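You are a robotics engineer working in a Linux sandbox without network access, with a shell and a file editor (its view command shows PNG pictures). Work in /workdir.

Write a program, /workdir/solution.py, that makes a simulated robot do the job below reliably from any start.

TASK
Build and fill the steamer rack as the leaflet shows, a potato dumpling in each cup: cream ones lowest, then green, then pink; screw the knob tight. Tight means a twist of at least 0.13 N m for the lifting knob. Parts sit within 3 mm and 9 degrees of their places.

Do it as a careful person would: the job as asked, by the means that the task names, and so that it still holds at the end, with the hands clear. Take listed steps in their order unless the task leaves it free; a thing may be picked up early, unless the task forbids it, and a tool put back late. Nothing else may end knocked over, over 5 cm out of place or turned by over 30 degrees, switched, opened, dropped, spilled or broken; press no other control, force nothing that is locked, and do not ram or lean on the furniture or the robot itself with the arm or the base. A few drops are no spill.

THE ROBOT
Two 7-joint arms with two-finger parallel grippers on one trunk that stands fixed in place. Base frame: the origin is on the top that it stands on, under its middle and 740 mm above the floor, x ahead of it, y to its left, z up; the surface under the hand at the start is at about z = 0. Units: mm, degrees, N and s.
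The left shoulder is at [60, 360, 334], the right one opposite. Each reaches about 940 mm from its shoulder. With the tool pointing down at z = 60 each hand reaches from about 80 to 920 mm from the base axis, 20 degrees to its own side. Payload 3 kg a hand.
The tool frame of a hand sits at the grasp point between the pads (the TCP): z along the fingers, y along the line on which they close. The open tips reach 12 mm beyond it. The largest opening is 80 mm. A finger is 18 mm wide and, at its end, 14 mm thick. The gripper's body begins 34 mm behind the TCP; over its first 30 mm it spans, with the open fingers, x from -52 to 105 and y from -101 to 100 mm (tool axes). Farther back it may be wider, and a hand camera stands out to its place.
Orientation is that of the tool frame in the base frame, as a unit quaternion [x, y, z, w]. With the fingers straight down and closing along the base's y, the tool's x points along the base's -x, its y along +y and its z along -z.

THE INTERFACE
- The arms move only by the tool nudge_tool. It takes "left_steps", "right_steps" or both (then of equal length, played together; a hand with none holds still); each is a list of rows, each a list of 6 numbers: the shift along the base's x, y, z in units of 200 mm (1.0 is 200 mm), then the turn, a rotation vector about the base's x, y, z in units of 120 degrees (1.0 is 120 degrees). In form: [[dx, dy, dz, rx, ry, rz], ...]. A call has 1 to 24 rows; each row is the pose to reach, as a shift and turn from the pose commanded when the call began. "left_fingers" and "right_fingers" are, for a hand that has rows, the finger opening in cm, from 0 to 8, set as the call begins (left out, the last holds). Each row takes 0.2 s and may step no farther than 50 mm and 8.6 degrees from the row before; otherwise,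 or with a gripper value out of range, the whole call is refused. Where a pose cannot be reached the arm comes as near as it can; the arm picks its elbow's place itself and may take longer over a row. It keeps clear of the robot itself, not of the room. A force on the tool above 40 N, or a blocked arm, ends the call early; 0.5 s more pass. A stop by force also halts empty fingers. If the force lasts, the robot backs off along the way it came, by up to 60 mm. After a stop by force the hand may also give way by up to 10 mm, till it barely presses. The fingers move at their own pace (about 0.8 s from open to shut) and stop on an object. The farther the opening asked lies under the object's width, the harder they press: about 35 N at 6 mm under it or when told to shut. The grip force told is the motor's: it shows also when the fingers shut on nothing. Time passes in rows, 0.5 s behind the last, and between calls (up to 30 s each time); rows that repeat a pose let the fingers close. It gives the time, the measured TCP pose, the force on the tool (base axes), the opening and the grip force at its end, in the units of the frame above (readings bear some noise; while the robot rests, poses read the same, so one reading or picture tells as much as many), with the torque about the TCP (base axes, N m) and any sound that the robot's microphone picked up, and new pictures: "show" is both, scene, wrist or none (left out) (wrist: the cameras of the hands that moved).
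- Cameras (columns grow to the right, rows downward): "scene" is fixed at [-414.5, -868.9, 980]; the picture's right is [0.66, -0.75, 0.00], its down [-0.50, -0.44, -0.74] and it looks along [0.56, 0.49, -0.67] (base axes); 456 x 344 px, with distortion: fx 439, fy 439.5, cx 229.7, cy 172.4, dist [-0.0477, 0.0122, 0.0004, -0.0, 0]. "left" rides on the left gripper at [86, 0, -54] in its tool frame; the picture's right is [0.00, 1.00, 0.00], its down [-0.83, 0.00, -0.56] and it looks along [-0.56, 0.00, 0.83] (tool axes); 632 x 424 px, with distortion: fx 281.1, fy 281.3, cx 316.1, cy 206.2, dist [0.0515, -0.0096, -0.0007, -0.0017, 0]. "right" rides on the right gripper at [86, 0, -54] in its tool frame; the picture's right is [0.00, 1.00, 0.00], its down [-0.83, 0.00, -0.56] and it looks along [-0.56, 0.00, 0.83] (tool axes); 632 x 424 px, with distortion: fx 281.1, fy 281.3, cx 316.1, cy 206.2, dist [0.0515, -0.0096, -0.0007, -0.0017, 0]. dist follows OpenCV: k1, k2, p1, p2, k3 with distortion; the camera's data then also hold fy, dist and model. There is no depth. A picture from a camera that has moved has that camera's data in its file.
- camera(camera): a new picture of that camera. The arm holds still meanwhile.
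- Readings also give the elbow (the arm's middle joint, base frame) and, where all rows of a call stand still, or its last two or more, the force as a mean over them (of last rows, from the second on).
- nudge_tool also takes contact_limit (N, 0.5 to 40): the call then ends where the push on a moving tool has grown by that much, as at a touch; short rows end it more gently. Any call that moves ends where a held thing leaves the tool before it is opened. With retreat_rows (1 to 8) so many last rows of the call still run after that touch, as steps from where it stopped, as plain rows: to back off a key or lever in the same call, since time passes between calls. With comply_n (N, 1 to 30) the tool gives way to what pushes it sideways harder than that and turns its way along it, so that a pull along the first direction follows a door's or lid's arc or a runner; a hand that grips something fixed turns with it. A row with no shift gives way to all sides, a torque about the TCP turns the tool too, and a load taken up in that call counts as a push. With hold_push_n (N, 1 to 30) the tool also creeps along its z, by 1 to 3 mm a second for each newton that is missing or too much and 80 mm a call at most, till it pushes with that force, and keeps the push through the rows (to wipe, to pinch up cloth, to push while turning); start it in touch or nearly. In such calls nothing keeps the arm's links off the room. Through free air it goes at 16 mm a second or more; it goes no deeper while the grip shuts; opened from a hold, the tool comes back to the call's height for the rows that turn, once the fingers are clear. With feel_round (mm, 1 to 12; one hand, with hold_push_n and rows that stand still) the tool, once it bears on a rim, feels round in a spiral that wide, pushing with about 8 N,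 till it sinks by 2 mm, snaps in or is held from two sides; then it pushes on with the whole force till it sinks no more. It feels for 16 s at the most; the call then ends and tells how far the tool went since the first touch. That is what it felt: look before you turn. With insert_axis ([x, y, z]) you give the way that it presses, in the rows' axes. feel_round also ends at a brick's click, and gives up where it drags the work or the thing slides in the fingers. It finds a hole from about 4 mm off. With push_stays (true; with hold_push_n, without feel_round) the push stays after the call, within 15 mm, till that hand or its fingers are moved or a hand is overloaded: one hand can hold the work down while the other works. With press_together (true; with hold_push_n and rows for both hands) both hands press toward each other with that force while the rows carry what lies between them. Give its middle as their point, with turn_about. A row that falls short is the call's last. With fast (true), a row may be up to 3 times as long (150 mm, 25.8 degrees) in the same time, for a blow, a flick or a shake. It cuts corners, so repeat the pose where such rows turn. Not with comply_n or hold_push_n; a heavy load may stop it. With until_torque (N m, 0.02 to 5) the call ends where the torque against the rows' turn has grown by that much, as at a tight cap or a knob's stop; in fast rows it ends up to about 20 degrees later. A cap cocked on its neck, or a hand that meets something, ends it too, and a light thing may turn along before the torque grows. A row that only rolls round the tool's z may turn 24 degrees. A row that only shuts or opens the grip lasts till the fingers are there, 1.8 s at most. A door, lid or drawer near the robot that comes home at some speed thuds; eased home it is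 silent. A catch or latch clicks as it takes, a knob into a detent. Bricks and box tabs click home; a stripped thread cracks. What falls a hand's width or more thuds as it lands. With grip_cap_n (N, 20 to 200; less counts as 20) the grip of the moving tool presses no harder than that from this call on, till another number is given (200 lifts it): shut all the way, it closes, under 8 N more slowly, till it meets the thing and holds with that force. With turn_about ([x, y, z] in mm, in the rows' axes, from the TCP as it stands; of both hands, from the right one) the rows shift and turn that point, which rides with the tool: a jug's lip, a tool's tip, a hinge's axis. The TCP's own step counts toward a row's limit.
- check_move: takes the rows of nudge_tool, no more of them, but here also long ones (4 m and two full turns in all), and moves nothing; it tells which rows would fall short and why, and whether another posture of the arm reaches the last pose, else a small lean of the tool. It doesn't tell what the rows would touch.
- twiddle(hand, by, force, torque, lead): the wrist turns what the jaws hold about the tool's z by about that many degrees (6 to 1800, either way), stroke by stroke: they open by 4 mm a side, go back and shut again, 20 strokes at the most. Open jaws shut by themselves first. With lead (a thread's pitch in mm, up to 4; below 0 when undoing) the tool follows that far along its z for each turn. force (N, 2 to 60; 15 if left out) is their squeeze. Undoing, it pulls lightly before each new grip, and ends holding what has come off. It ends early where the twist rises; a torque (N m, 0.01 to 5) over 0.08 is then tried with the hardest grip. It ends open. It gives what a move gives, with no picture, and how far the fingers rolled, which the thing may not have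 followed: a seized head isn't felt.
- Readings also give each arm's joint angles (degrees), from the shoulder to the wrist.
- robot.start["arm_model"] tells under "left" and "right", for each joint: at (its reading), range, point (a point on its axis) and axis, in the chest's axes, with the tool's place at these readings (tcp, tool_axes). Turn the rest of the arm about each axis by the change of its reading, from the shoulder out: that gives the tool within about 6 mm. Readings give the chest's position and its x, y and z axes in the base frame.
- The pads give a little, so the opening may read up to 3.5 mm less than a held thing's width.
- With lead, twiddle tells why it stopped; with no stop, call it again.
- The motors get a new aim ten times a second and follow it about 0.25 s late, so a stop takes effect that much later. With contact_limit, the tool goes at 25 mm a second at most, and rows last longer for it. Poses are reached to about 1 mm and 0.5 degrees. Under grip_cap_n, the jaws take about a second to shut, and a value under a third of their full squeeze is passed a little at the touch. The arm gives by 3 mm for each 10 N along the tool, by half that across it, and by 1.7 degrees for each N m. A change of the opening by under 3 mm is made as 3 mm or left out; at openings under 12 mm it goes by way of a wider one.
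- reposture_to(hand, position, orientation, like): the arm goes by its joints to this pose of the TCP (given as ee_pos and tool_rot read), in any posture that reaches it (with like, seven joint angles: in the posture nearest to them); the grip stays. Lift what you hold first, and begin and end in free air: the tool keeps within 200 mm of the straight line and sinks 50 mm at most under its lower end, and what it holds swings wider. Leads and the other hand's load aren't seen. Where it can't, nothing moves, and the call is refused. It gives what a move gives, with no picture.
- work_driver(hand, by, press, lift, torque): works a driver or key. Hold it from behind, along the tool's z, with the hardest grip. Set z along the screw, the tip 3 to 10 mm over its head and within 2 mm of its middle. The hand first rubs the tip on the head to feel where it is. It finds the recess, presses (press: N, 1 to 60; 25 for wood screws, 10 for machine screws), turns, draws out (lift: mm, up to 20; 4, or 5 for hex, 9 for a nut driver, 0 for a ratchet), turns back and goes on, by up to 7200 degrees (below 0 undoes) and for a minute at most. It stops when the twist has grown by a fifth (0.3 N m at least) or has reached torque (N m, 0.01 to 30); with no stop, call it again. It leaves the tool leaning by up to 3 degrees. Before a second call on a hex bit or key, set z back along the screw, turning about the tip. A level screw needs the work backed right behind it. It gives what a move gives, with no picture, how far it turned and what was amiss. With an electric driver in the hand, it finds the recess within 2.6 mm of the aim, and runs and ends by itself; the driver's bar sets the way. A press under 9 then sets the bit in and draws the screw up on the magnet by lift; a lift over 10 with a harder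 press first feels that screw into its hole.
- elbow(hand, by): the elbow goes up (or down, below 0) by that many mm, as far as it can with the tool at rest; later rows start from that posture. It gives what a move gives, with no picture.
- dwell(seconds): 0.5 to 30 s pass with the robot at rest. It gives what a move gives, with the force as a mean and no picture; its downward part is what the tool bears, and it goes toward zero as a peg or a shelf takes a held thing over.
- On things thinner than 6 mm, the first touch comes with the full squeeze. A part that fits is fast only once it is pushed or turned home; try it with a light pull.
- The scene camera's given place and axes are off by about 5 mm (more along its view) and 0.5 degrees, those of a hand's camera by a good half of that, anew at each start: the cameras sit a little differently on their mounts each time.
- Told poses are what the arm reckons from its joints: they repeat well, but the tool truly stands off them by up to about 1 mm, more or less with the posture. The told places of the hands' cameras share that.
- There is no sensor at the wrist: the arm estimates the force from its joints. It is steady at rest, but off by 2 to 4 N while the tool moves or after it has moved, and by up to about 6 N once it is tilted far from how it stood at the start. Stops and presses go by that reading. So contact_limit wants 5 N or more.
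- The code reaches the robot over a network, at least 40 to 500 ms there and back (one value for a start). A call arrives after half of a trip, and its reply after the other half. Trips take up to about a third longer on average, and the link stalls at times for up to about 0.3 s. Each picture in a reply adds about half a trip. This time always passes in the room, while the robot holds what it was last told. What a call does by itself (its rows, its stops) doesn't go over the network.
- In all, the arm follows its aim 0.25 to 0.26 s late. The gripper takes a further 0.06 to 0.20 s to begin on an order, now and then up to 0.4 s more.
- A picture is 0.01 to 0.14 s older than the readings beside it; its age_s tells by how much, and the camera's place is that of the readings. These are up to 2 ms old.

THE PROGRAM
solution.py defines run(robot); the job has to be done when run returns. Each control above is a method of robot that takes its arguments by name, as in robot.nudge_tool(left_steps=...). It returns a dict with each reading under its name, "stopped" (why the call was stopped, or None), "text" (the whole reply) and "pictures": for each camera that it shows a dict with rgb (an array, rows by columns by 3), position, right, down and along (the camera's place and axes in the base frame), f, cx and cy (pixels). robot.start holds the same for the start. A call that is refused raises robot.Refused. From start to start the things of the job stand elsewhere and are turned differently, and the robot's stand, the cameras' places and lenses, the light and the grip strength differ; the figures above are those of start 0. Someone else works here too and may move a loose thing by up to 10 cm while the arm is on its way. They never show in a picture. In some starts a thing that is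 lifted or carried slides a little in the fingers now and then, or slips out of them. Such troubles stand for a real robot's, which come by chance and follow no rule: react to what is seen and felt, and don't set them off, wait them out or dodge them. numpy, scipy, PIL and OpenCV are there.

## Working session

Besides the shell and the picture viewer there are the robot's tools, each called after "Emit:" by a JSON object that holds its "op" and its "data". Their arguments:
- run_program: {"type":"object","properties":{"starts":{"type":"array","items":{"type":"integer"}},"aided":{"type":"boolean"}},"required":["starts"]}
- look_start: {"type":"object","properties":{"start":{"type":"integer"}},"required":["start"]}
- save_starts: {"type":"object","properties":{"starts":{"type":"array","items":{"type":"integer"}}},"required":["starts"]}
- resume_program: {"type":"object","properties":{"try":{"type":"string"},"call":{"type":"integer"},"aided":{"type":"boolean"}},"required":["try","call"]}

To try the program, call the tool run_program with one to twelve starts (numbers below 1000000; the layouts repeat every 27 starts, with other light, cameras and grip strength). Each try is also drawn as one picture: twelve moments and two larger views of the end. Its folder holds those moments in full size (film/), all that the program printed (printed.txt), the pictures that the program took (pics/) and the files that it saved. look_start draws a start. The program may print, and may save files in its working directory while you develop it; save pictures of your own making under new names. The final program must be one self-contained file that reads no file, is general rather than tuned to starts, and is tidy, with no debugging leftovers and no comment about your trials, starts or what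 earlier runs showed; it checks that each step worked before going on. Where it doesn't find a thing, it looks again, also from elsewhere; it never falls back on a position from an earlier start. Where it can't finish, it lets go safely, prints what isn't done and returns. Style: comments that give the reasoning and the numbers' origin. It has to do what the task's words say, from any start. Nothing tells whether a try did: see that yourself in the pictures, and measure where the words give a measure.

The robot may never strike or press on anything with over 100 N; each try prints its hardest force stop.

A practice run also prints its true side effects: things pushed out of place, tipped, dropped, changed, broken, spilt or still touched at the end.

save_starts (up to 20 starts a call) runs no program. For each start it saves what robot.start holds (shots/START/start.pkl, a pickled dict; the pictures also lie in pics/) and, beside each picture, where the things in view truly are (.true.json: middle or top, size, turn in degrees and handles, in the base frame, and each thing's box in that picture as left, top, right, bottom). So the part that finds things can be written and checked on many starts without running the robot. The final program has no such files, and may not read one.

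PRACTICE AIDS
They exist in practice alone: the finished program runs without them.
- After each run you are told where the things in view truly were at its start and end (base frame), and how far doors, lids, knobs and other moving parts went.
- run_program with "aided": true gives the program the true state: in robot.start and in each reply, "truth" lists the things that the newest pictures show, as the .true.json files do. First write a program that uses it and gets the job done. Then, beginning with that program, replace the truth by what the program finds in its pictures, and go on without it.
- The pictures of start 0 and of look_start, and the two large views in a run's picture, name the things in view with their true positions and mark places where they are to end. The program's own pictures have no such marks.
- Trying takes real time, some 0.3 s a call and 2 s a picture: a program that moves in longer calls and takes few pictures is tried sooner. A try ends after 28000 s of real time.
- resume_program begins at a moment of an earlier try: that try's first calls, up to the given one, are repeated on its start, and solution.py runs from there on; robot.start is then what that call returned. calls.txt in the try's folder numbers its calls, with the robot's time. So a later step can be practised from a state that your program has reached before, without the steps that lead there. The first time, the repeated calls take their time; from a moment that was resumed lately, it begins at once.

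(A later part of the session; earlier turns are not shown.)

```bash
cd /workdir && cat src/70_job.py | head -c 29000
```

```text
# ---------------------------------------------------------------- the job

# For each part: the opening to come down with, the widths that tell a good grip, and grips as
# pitch, height of the TCP and how far it stays short of the part's axis. The heights put the
# pads' lower corners just above the plate, or as low as the hand's body allows.
GRIPS = {"tray": (34, (22, 27), [(-45, 22.0, 3.0)]),
         "tube": (40, (19, 31), [(-45, 22.0, 4.0), (-38, 23.0, 5.0), (-55, 24.0, 5.5)]),
         "lid": (40, (22, 27), [(-35, 19.5, 0.0), (-25, 19.0, -2.0)]),
         "knob": (52, (25, 38), [(0, 21.0, 0.0)])}
# Grips that are no good at the post, but serve to bring a part out of a tight corner.
SPARE_GRIPS = {"tray": [(-35, 21.5, 2.0), (0, 26.5, 0.0)], "lid": [(0, 16.5, 0.0), (15, 18.5, 0.0)]}
# Within these pitches the fingers are the hand's lowest part; so it can tip a thing by 87 degrees.
LOW_PITCHES = np.array([-52, -40, -25, -10, 5, 20, 35])
DUMPLING_PITCHES = (-50, -45, -40, -35, -25, -15, 14, 22)
# A dumpling is 38 to 40 mm wide and pushes back with 0.8 N for each mm; 7 N dent it. Fingers
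# that close on it overshoot, so they are set in free air and slid down over its round sides.
# The widest opening that presses with twice its weight is the one to carry it with; the
# narrowest comes near a dent, and is kept for when something has gone wrong.
DUMPLING_PINCHES, DUMPLING_OPEN, DUMPLING_SQUEEZE = (2.8, 3.8, 4.8), 46, 0.75
# A dumpling has to sit within 3 mm; its place is measured to about half of one.
# With each one that is set down anew, a little more is allowed.
WELL_PLACED = 2.2
# A tray has 6 degrees of play on the post; this much twist shifts its cups by a millimetre.
WELL_SQUARED = 1.2
# From this height of the TCP, all that hangs from the hand passes over the post.
OVER_POST = 225.0
# The twist asked for, call by call: well over the 0.13 N m, as the arm only estimates it.
# The filled rack stands that by its weight; should it turn along, less is asked.
TWISTS, LAST_TWIST = (0.3, 0.3, 0.3, 0.25, 0.2), 0.35
# Sweeps over the table, as x, yaw and pitch; the later ones look behind what hid a thing,
# and to the far side, where it may have rolled.
SWEEPS = ((390, 0, -38), (440, 15, -25), (300, -25, -45), (650, 10, -15))


def opening_for(kind):
    return DUMPLING_OPEN if kind in COLOURS else GRIPS[kind][0]


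def dumpling_in_hand(pitch):
    """A dumpling's middle in the tool's frame: near the pads' lowest corner, since the
    fingers have to stay above the cup's rim."""
    return np.array([np.clip(pitch / 6, -4.5, 4.5), 0, 7.5])


def finger_depth(pitch):
    """How far the fingers reach below the TCP."""
    return 12 * np.cos(np.radians(pitch)) + 9 * abs(np.sin(np.radians(pitch)))


def righting(kind, axis):
    """For a thing with this axis in the tool's frame: the least tilt with which it can be
    set down, and the pitch for that. Only the knob and the big parts have a right way up."""
    pitches = np.arange(LOW_PITCHES[0], LOW_PITCHES[-1] + 1)
    rises = np.cos(np.radians(pitches)) * -axis[2] - np.sin(np.radians(pitches)) * axis[0]
    rises = abs(rises) if kind in ("tube", *COLOURS) else rises
    return np.degrees(np.arccos(min(rises.max(), 1))), pitches[rises.argmax()]


class Job:
    def __init__(self, robot):
        self.robot = robot
        self.hand, self.left = Hand(robot, "right"), Hand(robot, "left")
        self.table = self.leaflet = None
        # The loose things, the board under the dumplings, and places where a close look found nothing.
        self.things, self.board, self.mirages = [], [], []
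        self.rack = Rack()
        # The held part, the pose in which it was taken, and whether it is round the post.
        self.hold, self.taken_at, self.threaded = None, None, False
        # The opening with which the fingers came down, and for which there is room.
        self.wide = self.hand.opening
        self.goal, self.shunned = None, []
        self.ready, self.troubles, self.retakes, self.rack_in_doubt = False, 0, 0, False

    def room(self, without=(), growth=0.0, rims=True):
        """The obstacles as they are, or as they will be once the rack has grown by so much.
        The cups' rims are left out for poses that are laid out just above them."""
        rack = self.rack
        columns = [c for thing in self.things if thing not in without for c in thing.columns()]
        if rack.post is not None:
            columns += rack.columns(rims)
            if growth:
                columns.append([*rack.post[:2], TRAY_R, rack.seat + growth])
            if self.rack_in_doubt:
                # Someone may have moved it by 100 mm.
                columns.append([*rack.post[:2], TRAY_R + 100, POST_TOP])
        return Room(columns + self.board, self.leaflet, self.shunned)

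    def travel(self, goal, onward=0.0):
        self.goal = lifted(goal, -onward)
        self.hand.travel(goal, self.room(), self.hold.points() if self.hold else NO_LOAD, onward)

    def is_stray(self, thing):
        """Whether a small thing has fallen over, or rests on more than the table, the board
        or a cup that is meant for it."""
        supports = [0, BOARD_TOP] + [self.rack.floor + DOT_Z] * (thing.kind == self.rack.colour)
        return thing.kind in PROFILES and not (thing.upright and np.isclose(thing.at[2], supports).any())

    def loose(self, kind):
        found = [thing for thing in self.things if thing.kind == kind and not self.is_stray(thing)]
        if not found:
            raise Trouble(f"no loose {name_of(kind)} is in sight")
        return found

    def doubt(self, at):
        return sum(apart(at, mirage) < 25 for mirage in self.mirages)

    def unseen(self, kind):
        return self.rack.lacks(kind) - sum(thing.kind == kind for thing in self.things)

    def open_to(self, opening):
        self.wide = opening
        if abs(self.hand.opening - opening) > 3:
            self.hand.fingers(opening)

    def let_go(self):
        self.open_to(self.wide)
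        self.hold, self.threaded = None, False

    # ------------------------------------------------------------ looking

    def survey(self):
        """Looks over the table from above the post's and the leaflet's reach, and again
        from elsewhere while something is missing."""
        hand, views = self.hand, []
        if hand.pose[2] < 250 and self.rack.post is None:
            hand.go(lifted(hand.pose, 250 - hand.pose[2]))
        # Repeated surveys start with another sweep and stand aside, so that other spots are hidden.
        ys = np.array([-430, -130, 170]) - 90 * (self.troubles // 2 % 2)
        for x, yaw, pitch in np.roll(SWEEPS, -(max(self.troubles - 1, 0) % 3), axis=0):
            for y in ys if hand.pose[1] < ys[1] else ys[::-1]:
                look = hand.aimed_at([x, y, 0], 425, yaw, pitch)
                if best_of(look[None], self.room(), HAND_BODY, 0)[1] > 2:
                    self.travel(look)
                    views.append(hand.look())
            if self.table is None:
                self.table = table_tint(views[len(views) // 2])
            if self.take_stock(views):
                return views
        self.add_lumps(views, -np.inf)
        return views

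    def take_stock(self, views):
        """Notes the loose things; tells whether all that are still needed were seen."""
        table, rack = self.table, self.rack
        if not self.ready:
            self.leaflet = find_leaflet(views, table) or self.leaflet
        discs = {"tray": (TRAY_R, PLATE), "lid": (LID_R, PLATE), "foot": (FOOT_R, FOOT_RIM)}
        seen = []
        for view in views:
            found = find_discs(view, table, discs)
            found += [("tube", at) for at in find_tubes(view, *below_camera(view, TUBE_H))]
            found = [Thing(kind, at_height(at, 0)) for kind, at in found]
            found += [Thing(*dumpling) for dumpling in find_dumplings(view, table)]
            seen += [(view.eye, thing) for thing in found if self.doubt(thing.at) < 2]
        # Of several sightings of one thing, the steepest is the truest; a hub may pass for a tube.
        seen.sort(key=lambda sighting: (sighting[1].kind == "tube", apart(sighting[0], sighting[1].at)))
        if not self.ready:
            rack.post = next((thing.at for _, thing in seen if thing.kind == "foot"), rack.post)
        if rack.post is None:
            raise Trouble("the foot is not in sight")
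        # What seems to lie behind the leaflet or the rack is printed or sits on them.
        paper, steel = Room([], self.leaflet), Room(rack.columns()[2:], None)
        known, self.things = self.things, [thing for thing in self.things if thing.on_tray]
        for eye, thing in seen:
            sight = np.linspace(thing.at + 15 * UP, eye, 40)
            # One too many that lies close to another thing is that thing's reflection.
            spacing = 20 if self.unseen(thing.kind) > 0 else 45
            if (thing.kind != "foot" and paper.gap(thing.at[None], 1)[0] > 0
                    and steel.gap(sight, 1).min() > -3 and apart(thing.at, rack.post) > FOOT_R
                    and all(apart(thing.at, other.at) > spacing for other in self.things)):
                self.things.append(thing)
                old = next((old for old in known if old.kind == thing.kind and old.upright
                            and apart(old.at, thing.at) < 12), None)
                if old:
                    thing.yaw, thing.shifted = old.yaw, old.shifted
                elif self.ready and thing.kind in PROFILES:
                    # Once the work has begun, a small thing in a new place may have fallen there.
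                    thing.axis = None
        if not self.ready:
            self.board += [[*thing.at[:2], 52, BOARD_TOP] for thing in self.things
                           if thing.at[2] > 0 and all(apart(thing.at, c) > 20 for c in self.board)]
        self.add_lumps(views, 0.8)
        complete = self.leaflet is not None and all(self.unseen(kind) <= 0 for kind in SHAPES)
        # Where too few of a kind are seen, the hidden ones are taken to be where they were.
        for thing in known:
            if self.unseen(thing.kind) > 0 and all(apart(thing.at, t.at) > 20 for t in self.things):
                self.things.append(thing)
        return complete

    def add_lumps(self, views, least):
        """The knob, and small things that have fallen over, show from afar only as patches.
        The clearest ones are taken for what is missing, till a close look tells better."""
        for kind in [kind for kind in PROFILES if self.unseen(kind) > 0]:
            known = Room([c for t in [self.rack, *self.things] for c in t.columns()], self.leaflet)
            lumps = [(score - 0.3 * self.doubt(at), at)
                     for score, at in find_lumps(views, self.table, known, kind)]
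            lumps = sorted(lumps, key=lambda lump: -lump[0])[:self.unseen(kind)]
            say('   lumps', kind, least, *[x for lump in lumps for x in lump])
            self.things += [Thing(kind, at, axis=None) for score, at in lumps if score > least]

    def views_of(self, thing):
        """Up to three close views of a thing. The best ones are near, pass nothing on their
        way, leave the arm at ease, and differ by 45 degrees."""
        hand, middle, views = self.hand, thing.at + 16 * UP, []
        looks = np.vstack([poses_for(middle, hand.in_sight(distance), YAWS[::3], pitch)
                           for distance, pitch in product((140, 200, 280), (-60, -34, -15, 0))])
        # From this height on, the hand misses a small thing that it does not know of.
        looks = looks[looks[:, 2] > 62]
        margins = margins_of(looks, self.room(), hand_points(hand.opening), 150)[0]
        looks, margins = looks[margins > 4], margins[margins > 4]
        sights, others = looks[:, :3] + axes_of(looks) @ hand.mount[:3] - middle, self.room([thing])
        ranges = np.linalg.norm(sights, axis=1)
        merits = np.array([others.gap(np.linspace(middle + sight / 6, middle + sight, 24), 15).min()
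                           for sight in sights]) - ranges / 20 + 2 * np.minimum(margins, 10)
        for _ in range(min(len(looks), 8)):
            best = merits.argmax()
            angles = np.degrees(np.arccos(np.minimum(sights @ sights[best] / ranges / ranges[best], 1)))
            try:
                self.travel(looks[best])
            except NoWay:
                merits[abs(looks[:, 3] - looks[best, 3]) < 20] -= 20
                continue
            views.append(hand.look())
            if len(views) == 3:
                break
            merits -= np.maximum(45 - angles, 0)
        return views

    def inspect(self, thing):
        """Finds out how a small thing lies; tells whether it is there."""
        guess, views = thing.at + 16 * UP, self.views_of(thing)
        middle, axis, clearness = fit_outline(views, thing.kind, guess) if views else (guess, UP, 0)
        say('   inspected', thing.kind, middle, middle - guess, tilt_of(axis), clearness, *[v.name for v in views])
        # Steel mirrors the table, so as little as a third of a tube may look grey.
        shares = [colour_share(view, self.table, middle, thing.kind) for view in views]
        if clearness < 2.2 or np.median(shares) < (0.2 if thing.kind == "tube" else 0.6):
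            self.things.remove(thing)
            self.mirages.append(thing.at)
            return False
        # The fit is good to 10 degrees and 1.5 mm; what has fallen over rests at 30 degrees or more.
        axis = -axis if axis[2] < 0 and thing.kind != "knob" else axis
        thing.axis = UP if tilt_of(axis) < 20 else axis
        thing.at = thing.at + middle - thing.middle
        for support in (0, BOARD_TOP, self.rack.floor + DOT_Z):
            if abs(thing.at[2] - support) < 3:
                thing.at = at_height(thing.at, support)
        return True

    def calibrate(self):
        """The camera sits some millimetres off its told place; the post allows half of one."""
        hand, views, fits = self.hand, [], []
        tray = max(self.loose("tray"), key=lambda thing: thing.at[0])
        for yaw, pitch in ((-10, -34), (60, -10), (125, -34)):
            self.travel(hand.aimed_at(tray.at, 190, yaw, pitch))
            views.append(hand.look())
            fits.append(fit_tray(views[-1], tray.at, np.eye(3), 36))
            if fits[-1] is None:
                raise Trouble("the tray's perforations were not found")
        mount, slack = calibrate(views, fits, hand.mount)
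        if slack > 0.6:
            raise Trouble("the views of the tray do not agree")
        hand.mount = mount

    def best_look(self, poses):
        look, margin = best_of(poses, self.room(), hand_points(self.hand.opening), 0, 20)
        if margin < 1:
            raise Trouble("there is no place to look from")
        return look

    def eye_at(self, point, pitch, distance=0.0):
        """The best pose with the camera at this point, or aimed at it from a distance."""
        return self.best_look(poses_for(point, self.hand.in_sight(distance), YAWS, pitch))

    def find_post(self):
        """Measures the post's top from three sides; from straight above it hardly shows."""
        hand, rack = self.hand, self.rack
        for _ in range(2):
            middle = self.eye_at(at_height(rack.post, max(272, rack.seat + 116)), -25)
            views = []
            for way in (-100, 0, 100):
                self.travel(middle + np.r_[27 * heading(middle[3] + way), 0, 0, 0])
                views.append(hand.look())
            post = fit_post(views, rack.post, rack.seat)
            if post and apart(post[0], rack.post) < 4:
                say('   post', post[0] - rack.post, wrap(post[1] - rack.yaw, 90))
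                # Dumplings mirrored in the post slant its edges by up to 6 degrees, so the
                # yaw of the bare post holds till the rack is moved.
                known = rack.parts and apart(post[0], rack.gauged_at) < 4
                rack.move_to(post[0], rack.yaw if known else post[1])
                return
            say('   POST?', post)
            rack.post = self.find_rack(self.look_down_on_rack())
        # Little of it shows above the last tube. The rim will do till the stud is seen in a hole.
        if not rack.parts:
            raise Trouble("the post was not found")

    def find_rack(self, view):
        """The middle of the rack's uppermost rim, in a view from above it."""
        found = [at for _, at in find_discs(view, self.table, self.rack.rims, 0.45)
                 if apart(at, self.rack.post) < 130]
        if not found:
            raise Trouble("the rack is not where it was")
        return at_height(found[0], 0)

    def look_down_on_rack(self):
        """A view from straight above the rack, which is followed if it has been moved."""
        rack = self.rack
        for _ in range(3):
            self.travel(self.eye_at(at_height(rack.post, 400), -32))
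            view = self.hand.look()
            middle = self.find_rack(view)
            if apart(middle, rack.post) < 6:
                return view
            rack.post = middle
        raise Trouble("the rack does not keep still")

    # ------------------------------------------------------------ the foot

    def stand_rack(self, shut_in=()):
        """Takes the rack by the top of its post to a free spot where it stands well, and
        away from the things that it shuts in."""
        hand, rack = self.hand, self.rack
        others = Room([c for thing in self.things for c in thing.columns()] + self.board, self.leaflet)
        spots = [at_height(SHOULDER, 0) + out * heading(way)
                 for out in range(345, 410, 10) for way in range(5, 50, 3)]

        def blocked(spot):
            return others.gap(np.linspace(rack.post, spot, 12)[1:], 150).min() < FOOT_R + 4

        def merit(spot):
            free = min(others.gap(spot[None], 150)[0] - TRAY_R, 45)
            return (free + 3 * min(free - 8, 0) - 30 * blocked(spot) - apart(spot, rack.post) / 5
                    - abs(apart(spot, SHOULDER) - 370) / 4
                    + sum(min(apart(spot, thing.at), 190) for thing in shut_in))

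        spot = max(spots, key=merit)
        turn = wrap(bearing(spot - SHOULDER) - rack.yaw, 90)
        height = max(POST_SHOULDER - 6, rack.seat + 13)
        # Near the shoulder only a leaning hand leaves the elbow enough room.
        for pitch in (0, -25, -45):
            grip, margin = best_of(poses_for(at_height(rack.post, height), TCP,
                                             rack.yaw + np.arange(-270, 271, 90), pitch),
                                   self.room(), HAND_BODY, 60, 8)
            if margin > 4:
                break
        say('   stand', rack.post, spot, turn, merit(spot), grip, margin)
        self.open_to(40)
        self.travel(lifted(grip, OVER_POST - height), OVER_POST - height)
        if apart(self.find_rack(hand.look()), rack.post) > 6:
            raise Trouble("the rack has been moved")
        hand.go(grip, stride=10, contact_limit=10)
        hand.fingers(0)
        if not 8 < hand.opening < 12:
            raise Trouble("the fingers missed the post")
        # The arm gives by 3 to 5 mm under the rack's weight.
        over = 40 * blocked(spot)
        there = pose(at_height(spot, height + 10), grip[3] + turn, pitch)
        hand.go(lifted(hand.pose, 10), stride=3)
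        hand.go(lifted(hand.pose, over), lifted(there, over), there, stride=8)
        rack.move_to(spot, rack.yaw + turn)
        hand.shift(np.outer([2, 4, 6, 8, 10, 10], -UP))
        self.let_go()
        self.find_post()

    # ------------------------------------------------------------ taking

    def plan_part(self, thing, grips, room=None):
        """The best of these grips on a part, and its margin."""
        plans = []
        for rank, (pitch, height, short) in enumerate(grips):
            # The pads' corners fit only into the gaps between a tray's cups.
            yaws = thing.yaw + np.arange(-270, 361, 90) if thing.kind == "tray" else YAWS
            held = axes_of(pose(UP, 0, pitch)).T @ [-short, 0, -height]
            grip, margin = best_of(poses_for(thing.at, held, yaws, pitch), room or self.room([thing]),
                                   hand_points(GRIPS[thing.kind][0]), 50)
            plans.append((margin > 2, min(margin, 8) - rank, grip, margin))
        return max(plans, key=lambda plan: plan[:2])[2:]

    def plan_regrip(self, thing, room=None):
        """A grip that brings a thing out of a corner, and its margin. If it has fallen over,
        it is the grip after which the hand can tip it the most nearly upright."""
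        kind, room = thing.kind, room or self.room([thing])
        if kind not in PROFILES:
            return self.plan_part(thing, GRIPS[kind][2] + SPARE_GRIPS[kind], room)
        yaws, groups = YAWS[::3] + wrap(bearing(thing.axis) - YAWS[0], 15), {}
        # The bite is how far the fingertips reach below the thing's middle.
        for pitch, bite in product(LOW_PITCHES, (8, 5.5, 3, -3)):
            grips = poses_for(thing.middle, dumpling_in_hand(pitch), yaws, pitch)
            grips[:, 2] = thing.middle[2] - bite + finger_depth(pitch)
            for grip, axis in zip(grips, thing.axis @ axes_of(grips)):
                # A rigid thing stays put only if the jaws close across its axis or on its ends.
                across, ends = abs(axis[1]) < 0.1, abs(axis[1]) > 0.98
                if bite > 0 if kind in COLOURS else ends or thing.upright or across and bite > 0:
                    groups.setdefault((righting(kind, axis)[0] // 12, -bite), []).append(grip)
        plans = []
        for key in sorted(groups):
            plans.append(best_of(np.array(groups[key]), room, hand_points(opening_for(kind)), 50, 6))
            if plans[-1][1] > 3:
                break
        return max(plans, key=lambda plan: plan[1])

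    def measure(self, view, thing):
        """Corrects a loose thing's place from a close look."""
        found = []
        if thing.kind == "tray":
            # It may have fallen onto something, or lean on the rack.
            fits = (fit_tray(view, thing.at + dz * UP, np.eye(3)) for dz in (0, 12, 24))
            found = [(fit.origin, fit.yaw) for fit in islice(filter(None, fits), 1)]
        elif thing.kind == "lid":
            hole = fit_hole(view, thing.at + LID_TOP * UP)
            found = [hole] if hole else []
        elif thing.kind == "tube":
            top = fit_tube(view, thing.at + TUBE_H * UP)
            found = [] if top is None else [(top, 0.0)]
        elif thing.kind == "knob":
            # It has just been inspected; before a dark ground its neck does not show.
            neck = fit_neck(view, thing.at)
            found = [(thing.at if neck is None else neck, 0.0)]
        else:
            seen = find_dumplings(view, self.table, thing.at[2])
            found = [(at, 0.0) for colour, at in seen if colour == thing.kind]
            # A neighbour that has been moved may be in the fingers' way.
            self.things += [Thing(colour, at, axis=None) for colour, at in seen
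                            if 30 < apart(at, thing.at) < 75 and apart(at, self.rack.post) > TRAY_R
                            and all(apart(at, other.at) > 14 for other in self.things)]
        found = sorted(found, key=lambda place: apart(place[0], thing.at))
        if not found or apart(found[0][0], thing.at) > 30:
            self.things.remove(thing)
            raise Trouble(f"the {name_of(thing.kind)} is not where it was")
        say('   seen', thing.kind, found[0][0], found[0][0] - thing.at, found[0][1])
        # Only a tray's height is measured.
        at, thing.yaw = found[0]
        thing.at = at if thing.kind == "tray" and at[2] > 2.5 else at_height(at, thing.at[2])

    def hover(self, thing, plan):
        """Stands over the grip that `plan` chooses until a close look agrees with what was
        known of the thing; returns that grip."""
        name = name_of(thing.kind)
        self.open_to(opening_for(thing.kind))
        for _ in range(4):
            grip, margin = plan()
            if margin < 1:
                raise Trouble(f"there is no room to take the {name}")
            self.travel(lifted(grip, 32), 32)
            at, yaw, known = thing.at, thing.yaw, len(self.things)
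            self.measure(self.hand.look(), thing)
            turn = wrap(thing.yaw - yaw, 90) if thing.kind == "tray" else 0.0
            if apart(thing.at, at) < 5 and abs(turn) < 4 and len(self.things) == known:
                return pose(thing.at + spin(turn) @ (grip[:3] - at), grip[3] + turn, grip[4])
        raise Trouble(f"the {name} does not keep still")

    def take(self, thing, grip):
        """Takes a thing from above this grip and lifts it a little."""
        hand = self.hand
        self.things.remove(thing)
        try:
            (self.wedge if thing.kind in COLOURS else self.pinch)(thing, grip)
        except Trouble:
            self.mirages += [thing.at] * (thing.kind in PROFILES)
            raise
        say('   grip', grip, hand.pose[:3] - grip[:3], hand.opening, hand.grip)
        askew = hand.pose[2] - grip[2] if hand.pose[2] > grip[2] + 3 else 0
        underside = thing.middle + askew * UP - thing.axis * SHAPES[thing.kind][-1][1] / 2
        self.hold = Hold(thing, hand.pose[:3], axes_of(hand.pose), underside, thing.axes)
        self.taken_at = hand.pose
        # A tray or lid that leans on the rack has to come out from under its upper storeys.
        under = TRAY_R + SHAPES[thing.kind][0][0] + 4 - apart(thing.at, self.rack.post)
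        if under > 0 and self.rack.parts and thing.kind not in PROFILES:
            out = np.r_[under * heading(bearing(thing.at - self.rack.post)), 0, 0, 0]
            hand.go(lifted(hand.pose, 8), lifted(hand.pose + out, 12), stride=4)
        hand.go(lifted(hand.pose, 35), stride=10)
        if askew:
            raise Trouble(f"the {name_of(thing.kind)} did not lie flat")

    def line_up(self, grip, height=16):
        """Comes down till the fingertips are just above the thing, and evenly on its two sides."""
        self.hand.go(lifted(grip, height), stride=5, contact_limit=10)
        self.hand.centre(TCP, grip[:3] + height * UP, 0.6)

    def pinch(self, thing, grip):
        hand, (narrowest, widest) = self.hand, GRIPS[thing.kind][1]
        self.line_up(grip)
        # On a tray or lid that lies askew the fingers meet the plate early, yet beside the hub.
        early = hand.feel_down(hand.pose[2] - grip[2], 8) and hand.pose[2] > grip[2] + 3
        if early and thing.kind in PROFILES:
            raise Trouble(f"the fingers met something beside the {thing.kind}")
        hand.fingers(0)
        if not narrowest < hand.opening < widest:
            raise Trouble(f"the fingers missed the {thing.kind}")

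    def wedge(self, dumpling, grip):
        """Slides the fingers over a dumpling, slowly, since a jolt sets off the gripper's squeeze."""
        hand, height = self.hand, 16 if dumpling.upright else 22
        width = np.ptp(skin(dumpling.kind) @ dumpling.axes.T @ axes_of(grip)[:, 1])
        # The push rocks a tray by 4 degrees. The fingers follow the sinking cup and ease off
        # slowly, as a tray that snaps back shifts all its dumplings.
        give = 4.0 if dumpling.on_tray and dumpling.upright else 0.0
        pinches = DUMPLING_PINCHES if self.troubles else DUMPLING_PINCHES[:-1]
        for pinch in pinches:
            hand.fingers(round(width - pinch))
            self.line_up(grip, height)
            # The rubbing reads as a push of 10 N, and now and then of enough to end the call.
            for _ in range(3):
                met = hand.feel_down(hand.pose[2] - grip[2] + give, 20, 0.7)
                if not met or hand.pose[2] < grip[2] + 1:
                    break
            else:
                raise Trouble("the fingers met something beside the dumpling")
            if give:
                hand.shift(np.outer(np.linspace(0.1, 1, 10), (grip[2] - hand.pose[2]) * UP))
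                # The cup sinks by 1 to 4 mm, which leaves the dumpling some 2 mm deeper in the grip.
                dumpling.at = at_height(dumpling.at, self.rack.floor + DOT_Z + 2)
            if pinch == pinches[-1] or hand.steady_grip() > DUMPLING_SQUEEZE:
                return
            say('   loose', width - pinch, hand.opening, hand.grip)
            hand.fingers(DUMPLING_OPEN)
            hand.go(lifted(grip, height + 2), stride=6)

    def take_part(self, kind):
        """Takes the part of this kind that the growing rack would be most in the way of."""
        grips = GRIPS[kind][2]

        def rank(thing):
            now, later = (self.plan_part(thing, grips, self.room([thing], growth))[1]
                          for growth in (0, 2 * STOREY))
            return min(now, 3), -later - apart(thing.at, self.rack.post) / 50

     
```

```bash
cd /workdir && cat src/70_job.py | tail -c +29001 | head -c 29000
```

```text
   thing = max(self.loose(kind), key=rank)
        self.take(thing, self.hover(thing, lambda: self.plan_part(thing, grips)))
        self.check_hold(self.hand.look())

    def still_holds(self):
        """A dumpling is too soft to be felt; its colour has to show between the pads."""
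        kind = self.hold.thing.kind
        if kind not in COLOURS:
            return self.hand.opening > 15
        return colour_share(self.hand.look(), self.table, self.hand.point(self.hold.middle), kind) > 0.6

    def check_hold(self, view):
        """Measures how the held thing sits in the fingers."""
        thing = self.hold.thing
        at, axes = self.hold.seen_from(view)
        if thing.kind == "tray":
            fit = fit_tray(view, at, axes)
            at, axes = (fit.origin, fit.axes) if fit else (None, None)
        elif thing.kind in COLOURS:
            rise = DUMPLING_H / 2 * axes[:, 2]
            middle = fit_dumpling(view, view.tints(self.table), at + rise, thing.kind)
            at = middle - rise if middle is not None and apart(middle - rise, at) < 6 else None
        elif thing.kind == "knob":
            # Before a dark ground its neck does not show; the opening tells that it is held.
            neck = fit_neck(view, at)
            if neck is not None and apart(neck, at) > 2:
                # It has slid down, which makes it seem nearer.
                neck = view.eye + (neck - view.eye) * apart(at, view.eye) / apart(neck, view.eye)
            at = neck if neck is not None else at if self.still_holds() else None
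        elif thing.kind == "lid":
            top = LID_TOP * axes[:, 2]
            hole, yaw, clearness = fit_square([view], at + top, [(HOLE_HALF, (at + top)[2])], 2.4)
            say('   square', clearness)
            at = hole - top if clearness > 1.4 else None
            axes = spin(wrap(yaw - bearing(axes[:, 0]), 90)) @ axes
        else:
            top = TUBE_H * axes[:, 2]
            end, clearness = fit_rings(view, at + top, (TUBE_BORE, TUBE_R), 5)
            say('   rings', clearness)
            at = end - top if clearness > 1.5 else None
        if at is None:
            raise Trouble(f"the {name_of(thing.kind)} is not in the fingers as it was")
        say('   in hand', at - self.hold.seen_from(view)[0], np.degrees(Rotation.from_matrix(axes @ self.hold.seen_from(view)[1].T).as_rotvec()))
        self.hold = Hold(thing, view.tcp, view.tool_axes, at, axes)

    # ------------------------------------------------------------ making room

    def gets_shut_in(self, thing):
        """Whether the next storey would shut in this tube, or the full rack this lid or knob."""
        if thing.shifted or thing.kind not in ("tube", "lid", "knob"):
            return False
        if thing.kind == "tube":
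            return self.plan_regrip(thing, self.room([thing], STOREY))[1] <= 2
        full = self.room(self.things, LID_RIM - self.rack.seat)
        return self.plan_part(thing, GRIPS[thing.kind][2], full)[1] <= 4

    def awkward_thing(self):
        """The thing, if any, that has to be shifted before the next step."""
        kind = self.rack.next
        at_hand = [thing for thing in self.things if thing.kind == kind and not self.is_stray(thing)]
        for thing in self.things:
            # The lid covers the post, and so is the last chance to move the rack out of the way.
            pressing = kind == "lid" or thing.on_tray or thing.kind == kind and not at_hand
            if ((self.is_stray(thing) or kind in ("tray", "lid") and self.gets_shut_in(thing))
                    and (pressing or self.plan_regrip(thing)[1] > 2)):
                return thing
        if kind in GRIPS and all(self.plan_part(thing, GRIPS[kind][2])[1] <= 2 for thing in at_hand):
            return self.easiest(self.loose(kind))
        return None

    def easiest(self, things):
        return max(things, key=lambda thing: self.plan_regrip(thing)[1])

    def free(self, thing):
        """Sets a thing aside; where it is shut in, first a neighbour or else the rack."""
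        for other in sorted(self.things, key=lambda other: apart(other.at, thing.at)):
            near = apart(other.at, thing.at) < SHAPES[other.kind][0][0] + 60
            if near and self.plan_regrip(other)[1] > 1:
                return self.move_aside(other)
        if "lid" not in self.rack.parts and apart(thing.at, self.rack.post) < 180:
            return self.stand_rack([thing])
        if thing.kind == "tray":
            return self.drag(thing)
        raise Trouble(f"there is no room to take the {name_of(thing.kind)}")

    def drag(self, tray):
        """Pulls a tray out of a corner with the shut fingers in a cup, which works at any yaw
        of the hand. Pulled along its spoke the tray does not turn; it lags by 10 mm of play."""
        hand, room, plans = self.hand, self.room([tray]), []
        self.travel(self.eye_at(tray.at, -34, 260))
        self.measure(hand.look(), tray)
        for spoke, far, pitch in product(CUPS @ spin(tray.yaw).T / CUP_AT, (50, 90, 130), (0, -25)):
            starts = poses_for(tray.at + CUP_AT * spoke, dumpling_in_hand(pitch), YAWS, pitch)
            starts[:, 2] = tray.at[2] + DOT_Z + 3 + finger_depth(pitch)
            ends = starts + np.r_[(far + 10) * spoke, 0, 0, 0]
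            margins = np.minimum(*(margins_of(q, room, hand_points(0), 50)[0] for q in (starts, ends)))
            there, best = Thing("tray", at_height(tray.at + far * spoke, 0), tray.yaw), margins.argmax()
            free = room.gap(np.linspace(tray.at, there.at, 4)[1:] + UP, 2 * TRAY_R).min() - TRAY_R
            margin = min(margins[best], free + 5, self.plan_regrip(there, room)[1], 8)
            plans.append((margin - far / 200, starts[best], ends[best], there.at))
        merit, start, end, at = max(plans, key=lambda plan: plan[0])
        say('   drag', tray.at, at, merit, start)
        if merit < 1:
            raise Trouble("there is no room to take the tray")
        self.open_to(0)
        self.travel(lifted(start, 32), 32)
        hand.go(start, stride=5, contact_limit=10)
        hand.go(end, stride=5, contact_limit=15)
        tray.at = at
        hand.go(lifted(end, 30), stride=8)

    def move_aside(self, thing):
        if thing.kind not in PROFILES:
            grip = self.hover(thing, lambda: self.plan_regrip(thing))
        else:
            grip, margin = self.plan_regrip(thing) if self.inspect(thing) else (None, 0)
            if margin < 1:
                raise Trouble(f"the {name_of(thing.kind)} does not lie as it did")
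            say('   regrip', thing.kind, thing.at, thing.axis, grip, margin)
            self.open_to(opening_for(thing.kind))
            self.travel(lifted(grip, 32), 32)
        self.take(thing, grip)
        self.set_aside()

    def free_place(self):
        """A pose that sets the held thing down as upright as can be, where it can be taken
        again also from beside the full rack; or None."""
        hold, kind = self.hold, self.hold.thing.kind
        room = self.room(growth=LID_RIM - self.rack.seat)
        pitch, radius = righting(kind, hold.axes[:, 2])[1], SHAPES[kind][0][0]
        spots = np.array([at_height(SHOULDER, 0) + out * heading(way)
                          for out in range(380, 600, 30) for way in range(-20, 80, 5)])
        gaps = room.gap(spots + UP, radius + 80) - radius
        # The best have room round them, are easy to reach, and lie under the first sweep.
        costs = abs(apart(spots.T, SHOULDER) - 450) / 5 + np.maximum(spots[:, 0] - 520, 0) / 2 - gaps
        for k in np.argsort(costs)[:24]:
            places = poses_for(spots[k], hold.middle, YAWS, pitch)
            places[:, 2] = max(depth_below(hold.points(), pitch), finger_depth(pitch) + 1.5)
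            place, margin = best_of(places, room, hand_points(self.wide), 50)
            there = Thing(kind, spots[k], bearing(axes_of(place) @ hold.axes[:, 0]))
            if gaps[k] > 8 and margin > 2 and (
                    kind in COLOURS or self.plan_part(there, GRIPS[kind][2], room)[1] > 4):
                say('   aside', spots[k], gaps[k], place, margin)
                return place
        return None

    def set_aside(self):
        """Sets the held thing down in a free place, or else where it came from."""
        hand, hold, thing = self.hand, self.hold, self.hold.thing
        place = self.free_place()
        place, support = (self.taken_at, thing.at[2]) if place is None else (place, 0)
        self.travel(lifted(place, 35), 35)
        hand.feel_down(34.5, 8)
        thing.at, thing.shifted = at_height(hand.point(hold.middle), support), True
        if thing.kind in PROFILES:
            thing.axis = None
        else:
            thing.yaw = bearing((axes_of(hand.pose) @ hold.axes)[:, 0])
        self.things.append(thing)
        self.let_go()
        hand.go(lifted(hand.pose, 30), stride=8)

    # ------------------------------------------------------------ parts on the post

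    def lowest_on_post(self, poses):
        """Of these poses with a part on its seat, the best one, raised as far as it takes
        for the camera to stay above the post; the part slides down the rest by itself."""
        room = self.room()
        for rest in range(0, 60, 3):
            best, margin = best_of(lifted(poses, rest), room, HAND_BODY,
                                   POST_TOP + 8 - self.rack.seat - rest)
            if margin > 2:
                return best, rest
        raise Trouble("the hand has no room at the post")

    def thread(self, kind):
        """Sets the held part on the post and lowers it."""
        hand, rack = self.hand, self.rack
        yaws = np.arange(0, 360, 10.0) if kind == "tube" else rack.yaw + np.arange(4) * 90
        lowest, rest = self.lowest_on_post(self.hold.poses(at_height(rack.post, rack.seat), yaws))
        part_yaw = bearing((axes_of(lowest) @ self.hold.axes)[:, 0])
        say('   lowest', lowest, rest)

        def over(z):
            return self.hold.carry(at_height(rack.post, z), part_yaw, lowest[3])

        def underside():
            return hand.point(self.hold.at)[2]

        self.travel(over(POST_TOP + 8), POST_TOP + 8 - rack.seat - rest)
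        self.check_hold(hand.look())
        hand.go(over(POST_TOP + 3), stride=5)
        hand.centre(self.hold.at, at_height(rack.post, POST_TOP + 3), 0.8)
        if hand.feel_down(POST_TOP - POST_SHOULDER):
            raise Trouble(f"the {kind} met the stud")
        for _ in range(4):
            view = hand.look()
            self.check_hold(view)
            studs = find_studs(view, rack.post, 2.5)
            say('   stud', [s - rack.post for s in studs], hand.point(self.hold.at) - rack.post)
            if studs:
                rack.post = at_height(min(studs, key=lambda stud: apart(stud, rack.post)), 0)
            elif not self.troubles:
                raise Trouble("the stud does not show in the hole")
            hand.centre(self.hold.at, at_height(rack.post, POST_SHOULDER + 3), 0.35)
            # Small circles on the way down let the chamfer guide the part in.
            row = np.arange(1, 24)
            size = 1.4 * np.clip(np.minimum(row, 22 - row) / 2, 0, 1)
            self.threaded = True
            hand.shift(size[:, None] * heading(60.0 * row) - np.outer(np.minimum(row / 22, 1) * 9, UP),
                       contact_limit=12)
            self.check_hold(hand.look())
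            say('   wiggled', hand.point(self.hold.at) - rack.post, hand.force)
            if underside() < POST_SHOULDER - 3:
                break
            self.threaded = False
            hand.go(over(POST_SHOULDER + 3), stride=2)
        else:
            raise Trouble(f"the {kind} catches on the post's shoulder")
        # The post keeps the part level, so from here on the hand only goes down.
        hand.shift(np.outer([1, 1, 1], at_height(rack.post - hand.point(self.hold.at), 0)))
        hand.follow([lifted(hand.pose, rack.seat + rest + 0.5 - underside())],
                    stride=5, contact_limit=10)
        say('   lowered', hand.point(self.hold.at) - rack.post, hand.force)

    def tray_lies_at(self, seat):
        """Whether an empty tray lies level at this point of the post; notes its twist."""
        rack = self.rack
        self.travel(self.eye_at(at_height(seat + 20 * heading(rack.yaw), 330), -30))
        fit = fit_tray(self.hand.look(), seat, spin(rack.yaw))
        say('   seated', *([fit.origin - seat, wrap(fit.yaw - rack.yaw, 90), fit.tilt] if fit else []))
        if not fit or np.linalg.norm(fit.origin - seat) > 2.5 or fit.tilt > 4:
            return False
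        rack.twist, rack.filled, self.retakes = wrap(fit.yaw - rack.yaw, 90), set(), 0
        return True

    def square_up(self):
        """Turns the top tray square to the post: the jaws shut round a cup, across the place
        where it belongs. The cup is 50 mm wide and up to 5 mm off that place."""
        hand, rack, pitch, opening = self.hand, self.rack, -45, 66
        hub = at_height(rack.post, rack.floor)
        grips = np.vstack([self.at_cup(hub + CUP_AT * heading(way), dumpling_in_hand(pitch), [way], pitch)
                           for way in rack.yaw + np.arange(-225, 316, 90)])
        grip, margin = best_of(lifted(grips, -7), self.room(rims=False), hand_points(opening), 60)
        say('   square up', rack.twist, grip, margin)
        if margin < 1:
            return
        cup = np.argmin([apart(middle, grip) for middle in rack.cups()])
        self.open_to(opening)
        self.travel(lifted(grip, 32), 32)
        grip[:3] += self.find_cup(hand.look(), cup) - rack.cups()[cup]
        self.line_up(grip)
        if hand.feel_down(hand.pose[2] - grip[2], 8):
            raise Trouble("the fingers met something beside the cup")
        hand.fingers(0)
        self.let_go()
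        if not self.tray_lies_at(hub):
            raise Trouble("the tray is not on its seat")

    def is_seated(self, kind):
        """Whether a part of this kind lies on the rack's seat."""
        hand, rack = self.hand, self.rack
        seat = at_height(rack.post, rack.seat)
        if kind == "tray":
            return self.tray_lies_at(seat)
        if kind == "knob":
            return self.look_at_knob() is not None
        looks = [hand.aimed_at(seat, 290 - rack.seat / 2, way, 0)
                 for way in rack.yaw + np.arange(-180, 271, 90)]
        self.travel(self.best_look(np.array(looks)))
        view = hand.look()
        if kind == "tube":
            return tube_shows(view, seat + TUBE_H * UP)
        rim, clearness = fit_rings(view, seat + PLATE * UP, (LID_R,), 3)
        say('   lid', rim - seat, clearness)
        return clearness > 1.4 and np.linalg.norm(rim - seat - PLATE * UP) < 4

    def add_part(self, kind):
        if kind != "tube":
            self.find_post()
        # Squaring is a nicety, and is given up if it makes trouble.
        elif abs(self.rack.twist) > WELL_SQUARED and self.troubles < 3:
            self.square_up()
        self.take_part(kind)
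        self.thread(kind)
        self.let_go()
        if not self.is_seated(kind):
            raise Trouble(f"the {kind} is not on its seat")
        self.rack.parts.append(kind)

    # ------------------------------------------------------------ dumplings

    def plan_dumpling(self, colour):
        """The next cup, its dumpling, and the poses to take it and to set it down, which are
        None if there are none.

        A dumpling stays upright if both poses have the same pitch. The cups on the robot's
        side and the dumplings near its shoulder allow few pitches, so all are matched up."""
        rack, dumplings = self.rack, self.loose(colour)
        # One that lies astray on the tray is in the way, and so goes first.
        dumplings = [d for d in dumplings if d.on_tray][:1] or dumplings
        room = self.room(dumplings if len(dumplings) == 1 else (), rims=False)
        grips = {(dumpling, pitch): self.plan_grip(dumpling, pitch)
                 for dumpling in dumplings for pitch in DUMPLING_PITCHES}
        cups, plans = sorted(set(range(4)) - rack.filled), {}
        cups = [cup for cup in cups if apart(rack.cups()[cup], dumplings[0].at) < 10] or cups
        for cup in cups:
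            places = {pitch: best_of(self.at_cup(rack.cups()[cup], dumpling_in_hand(pitch), YAWS, pitch),
                                     room, hand_points(DUMPLING_OPEN), OVER_POST - rack.floor - 20)
                      for pitch in DUMPLING_PITCHES}
            for dumpling in dumplings:
                options = [(min(here, there, 7) + (here + there) / 20 - abs(lean - pitch) / 4
                            - abs(pitch + 25) / 60 - abs(place[3] - grip[3]) / 300, grip, place)
                           for lean, (place, there) in places.items()
                           for (other, pitch), (grip, here) in grips.items()
                           if other is dumpling and min(here, there) > 1 and abs(lean - pitch) < 30]
                plans[cup, dumpling] = max(options, key=lambda o: o[0], default=(-50, None, None))
        count = min(len(cups), len(dumplings))
        matches = [list(zip(order, chosen)) for order in permutations(cups, count)
                   for chosen in combinations(dumplings, count)]
        match = max(matches, key=lambda pairs: sum(-np.exp(-plans[pair][0] / 3) for pair in pairs))
        # The easiest goes first: that makes room round the others.
        cup, dumpling = max(match, key=lambda pair: plans[pair][0])
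        say('   margins', np.array([plans[p][0] for p in match]))
        return cup, dumpling, *plans[cup, dumpling][1:]

    def plan_grip(self, dumpling, pitch):
        poses = poses_for(dumpling.at + DUMPLING_H / 2 * UP, dumpling_in_hand(pitch), YAWS, pitch)
        if dumpling.on_tray:
            poses = self.at_cup(dumpling.at, dumpling_in_hand(pitch), YAWS, pitch)
        room = self.room([dumpling], rims=not dumpling.on_tray)
        return best_of(poses, room, hand_points(DUMPLING_OPEN), 50)

    def find_cup(self, view, cup):
        """The cup's middle as seen from here; a turn of the hand shifts it by a mm or two."""
        rack = self.rack
        for centre in cup_centres(find_dots(view, at_height(rack.post, rack.floor), np.eye(3))):
            if apart(centre, rack.cups()[cup]) < 5:
                say('   dots', centre - rack.cups()[cup])
                return at_height(centre, rack.floor)
        say('   NO DOTS')
        if apart(self.find_rack(view), rack.post) > 5:
            raise Trouble("the rack has been moved")
        return rack.cups()[cup]

    def at_cup(self, middle, held, yaws, pitch):
        """Poses with this point of the tool's frame over a cup's middle and the fingertips
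        just above its rim; a dumpling falls the last 3 mm."""
        poses = poses_for(middle, held, yaws, pitch)
        poses[:, 2] = self.rack.floor + CUP_TOP + finger_depth(pitch) + 1.2
        return poses

    def sits_well(self, cup):
        """Whether the dumpling lies in the middle of this cup's rim, seen from close above.
        A fit that fails is tried again from higher up."""
        hand, rack, middle = self.hand, self.rack, self.rack.cups()[cup]
        for height in (135, 170, 260):
            looks = poses_for(middle + height * UP, hand.in_sight(0), YAWS, -34)
            look, margin = best_of(looks, self.room(), hand_points(hand.opening), 50)
            if margin > 3:
                self.travel(look)
                view = hand.look()
                rim, _, share = fit_circle(view, view.light, middle + CUP_TOP * UP, CUP_BORE, 3.0)
                at = fit_in_cup(view, self.table, middle, rack.colour)
                say('   in cup', cup, height, rim - middle, share, None if at is None else apart(at, rim), view.name)
                if at is not None and share > 0.4:
                    return apart(at, rim) < WELL_PLACED + 0.2 * self.retakes
        return self.retakes > 2

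    def count_cups(self, view):
        """Notes which cups of the top tray are well filled. Its other dumplings count as loose,
        and so are taken up and set down anew; one that fell may have knocked its neighbours."""
        rack = self.rack
        floors = dict(enumerate(rack.cups() + DOT_Z * UP))
        taken = {cup for cup, at in floors.items()
                 if colour_share(view, self.table, at + DUMPLING_H / 2 * UP, rack.colour) > 0.6}
        if len(rack.filled) == 4 and not taken:
            raise Trouble("something covers the cups")
        rack.filled &= taken
        astray = [floors[cup] for cup in taken - rack.filled]
        astray += [at for colour, at in find_dumplings(view, self.table, rack.floor + DOT_Z)
                   if colour == rack.colour and apart(at, rack.post) < TRAY_R
                   and all(apart(at, floors[cup]) > 25 for cup in taken)]
        say('   cups', taken, rack.filled, astray)
        self.things = [thing for thing in self.things if not thing.on_tray]
        self.things += [Thing(rack.colour, at, axis=UP if self.doubt(at) else None) for at in astray]
        for cup in [cup for cup in sorted(rack.filled) if not self.sits_well(cup)]:
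            rack.filled.remove(cup)
            self.things.append(Thing(rack.colour, floors[cup]))
            self.retakes += 1

    def look_past_dumpling(self):
        """A view that shows the dumpling still held. If it seems to have shifted, it has
        slid straight down, so the first measure of it stands."""
        hold, view = self.hold, self.hand.look()
        self.check_hold(view)
        self.hold = hold
        return view

    def set_in_cup(self, cup, place):
        hand, rack, colour = self.hand, self.rack, self.hold.thing.kind
        self.travel(lifted(place, OVER_POST - place[2]), OVER_POST - place[2])
        middle = self.find_cup(self.look_past_dumpling(), cup)
        hand.go(lifted(place, 30), stride=20)
        hand.raise_elbow()
        # With cup and dumpling both seen from close by, the camera's errors cancel.
        middle = fit_cup(self.look_past_dumpling(), middle, rack.yaw + rack.twist)
        place = self.at_cup(middle, self.hold.middle, [place[3]], place[4])[0]
        hand.go(lifted(place, 11), stride=7)
        hand.centre(TCP, place[:3] + 7 * UP, 0.5)
        hand.shift(np.outer([0.3, 0.6, 0.9, 1, 1, 1], (place[2] - hand.pose[2]) * UP))
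        self.let_go()
        hand.go(lifted(hand.pose, 40), stride=15)
        at = fit_in_cup(hand.look(), self.table, middle, colour)
        say('   placed', None if at is None else spin(place[3]).T @ (at - middle))
        if at is None:
            raise Trouble("the dumpling is not in its cup")
        rack.filled.add(cup)

    def add_dumpling(self, colour):
        rack = self.rack
        cup, dumpling, grip, place = self.plan_dumpling(colour)
        say('   plan', cup, dumpling.at, grip, place)
        if grip is None:
            return self.free(dumpling) if rack.stands_well(1) else self.stand_rack()
        self.take(dumpling, self.hover(dumpling, lambda: self.plan_grip(dumpling, grip[4])))
        self.check_hold(self.hand.look())
        self.set_in_cup(cup, place)
        if len(rack.filled) == 4:
            self.count_cups(self.look_down_on_rack())

    # ------------------------------------------------------------ the knob

    def look_at_knob(self):
        """The knob's gap, seen from 30 degrees above the level so that its head hides nothing."""
        self.travel(self.eye_at(at_height(self.rack.post, POST_SHOULDER), 26, 170))
        return knob_gap(self.hand.look(), self.rack.post)

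    def find_lid(self, view):
        """The middle of the lid on the rack, which has to be where it was."""
        middle, clearness = fit_rings(view, at_height(self.rack.post, LID_RIM), (LID_R,), 12)
        say('   lid', middle - self.rack.post, clearness)
        if clearness < 1.3 or apart(middle, self.rack.post) > 5:
            raise Trouble("the rack has been moved")
        return at_height(middle, 0)

    def add_knob(self):
        """Sets the knob on the stud, which enters it by 7 mm before the thread begins.
        It is let go halfway, since from in the thread it would jolt the dumplings."""
        hand, top = self.hand, at_height(self.rack.post, POST_TOP)

        def entered():
            return POST_TOP - hand.point(self.hold.at)[2]

        self.take_part("knob")
        self.travel(best_of(self.hold.poses(top + 20 * UP, np.arange(0, 360, 10.0)), self.room(),
                            HAND_BODY, 20)[0], 28)
        view = hand.look()
        self.check_hold(view)
        self.find_lid(view)
        hand.go(lifted(hand.pose, -14), stride=5, contact_limit=10)
        hand.centre(self.hold.at, top + 3 * UP, 0.4)
        hand.feel_down(4.3 - entered())
        say('   knob', hand.point(self.hold.at) - self.rack.post)
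        if entered() < 2.5:
            hand.nudge([hand.pose] * 3, hold_push_n=6, feel_round=4)
            say('   felt', hand.point(self.hold.at) - self.rack.post)
        if entered() < 2.5:
            raise Trouble("the knob does not go over the stud")
        self.let_go()
        self.rack.parts.append("knob")

    def tighten(self):
        """Screws the knob down, with the hand's axis on the post's so as not to drag the rack."""
        hand, rack = self.hand, self.rack
        gap = self.look_at_knob()
        if gap is None:
            rack.parts.remove("knob")
            raise Trouble("the knob is not on the stud")
        yaw = bearing(rack.post - SHOULDER) + 30
        self.open_to(GRIPS["knob"][0])
        self.travel(pose(at_height(rack.post, POST_TOP + KNOB_H + 20), yaw, 0), 40)
        for twist in TWISTS:
            rack.post = self.find_lid(hand.look())
            grip = at_height(rack.post, KNOB_SEAT + max(gap, 0) + 20)
            hand.go(pose(grip, yaw, 0), stride=12, contact_limit=10)
            hand.centre(TCP, grip, 0.4)
            reply = hand.note(self.robot.twiddle(hand=hand.side, by=1000, force=20, torque=twist,
                                                 lead=THREAD_PITCH))
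            say('   twiddled', hand.pose - np.r_[rack.post, 0, 0, 0], reply["stopped"], reply["fingers rolled"], reply["strokes"])
            gap -= reply["fingers rolled"] / 360 * THREAD_PITCH
            stop = reply["stopped"] or ""
            if stop:
                break
        if "twist" in stop and gap < 1.5:
            hand.note(self.robot.twiddle(hand=hand.side, by=20, force=20, torque=LAST_TWIST))
        gap = self.look_at_knob()
        if "twist" not in stop or gap is None or gap > 1.5:
            raise Trouble("the knob has not come tight on its seat")
        rack.tight = True

    # ------------------------------------------------------------ the whole

    def prepare(self):
        # The left hand starts over the work; it is not needed and waits out of the way.
        self.left.go(pose([380, 480, 500], 0, 0))
        views = self.survey()
        self.calibrate()
        for view in views:
            view.remount(self.hand.mount)
        self.take_stock(views)
        self.find_post()
        self.ready = True

    def step(self):
        rack, kind = self.rack, self.rack.next
        self.hand.unwind(self.room())
        for thing in [t for t in self.things if t.axis is None or t.kind == kind == "knob"]:
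            # What stays missing may lie under something, and come to light later.
            if not self.inspect(thing) and self.unseen(thing.kind) > 0 and self.doubt(thing.at) < 2:
                raise Trouble(f"the {name_of(thing.kind)} is not where it seemed to be")
        # Once begun, the rack is moved only if it stands far off or the work does not get on.
        leeway = 1.5 if rack.parts and self.troubles < 2 else 1
        if kind in ("tray", "tube", *COLOURS) and not rack.stands_well(leeway):
            self.stand_rack()
        elif awkward := self.awkward_thing():
            self.free(awkward)
        elif kind in COLOURS:
            self.add_dumpling(kind)
        elif kind == "knob":
            self.add_knob()
        elif kind == "twist":
            self.tighten()
        else:
            self.add_part(kind)

    def free_hand(self):
        """Sets down what the hand still holds; a part that is round the post would jam
        if pulled, and is left to slide down."""
        if self.hold and not self.threaded and self.still_holds():
            self.set_aside()
        self.let_go()

    def recover(self):
        """Frees the hand and looks at everything anew."""
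        rack = self.rack
        self.shunned += [] if self.goal is None else [self.goal]
        self.hand.unfold(self.room())
        self.rack_in_doubt = True
        self.free_hand()
        view = self.look_down_on_rack()
        self.rack_in_doubt = False
        if "knob" not in rack.parts:
            self.find_post()
        # A part that left the fingers over the post may have found its seat a
```

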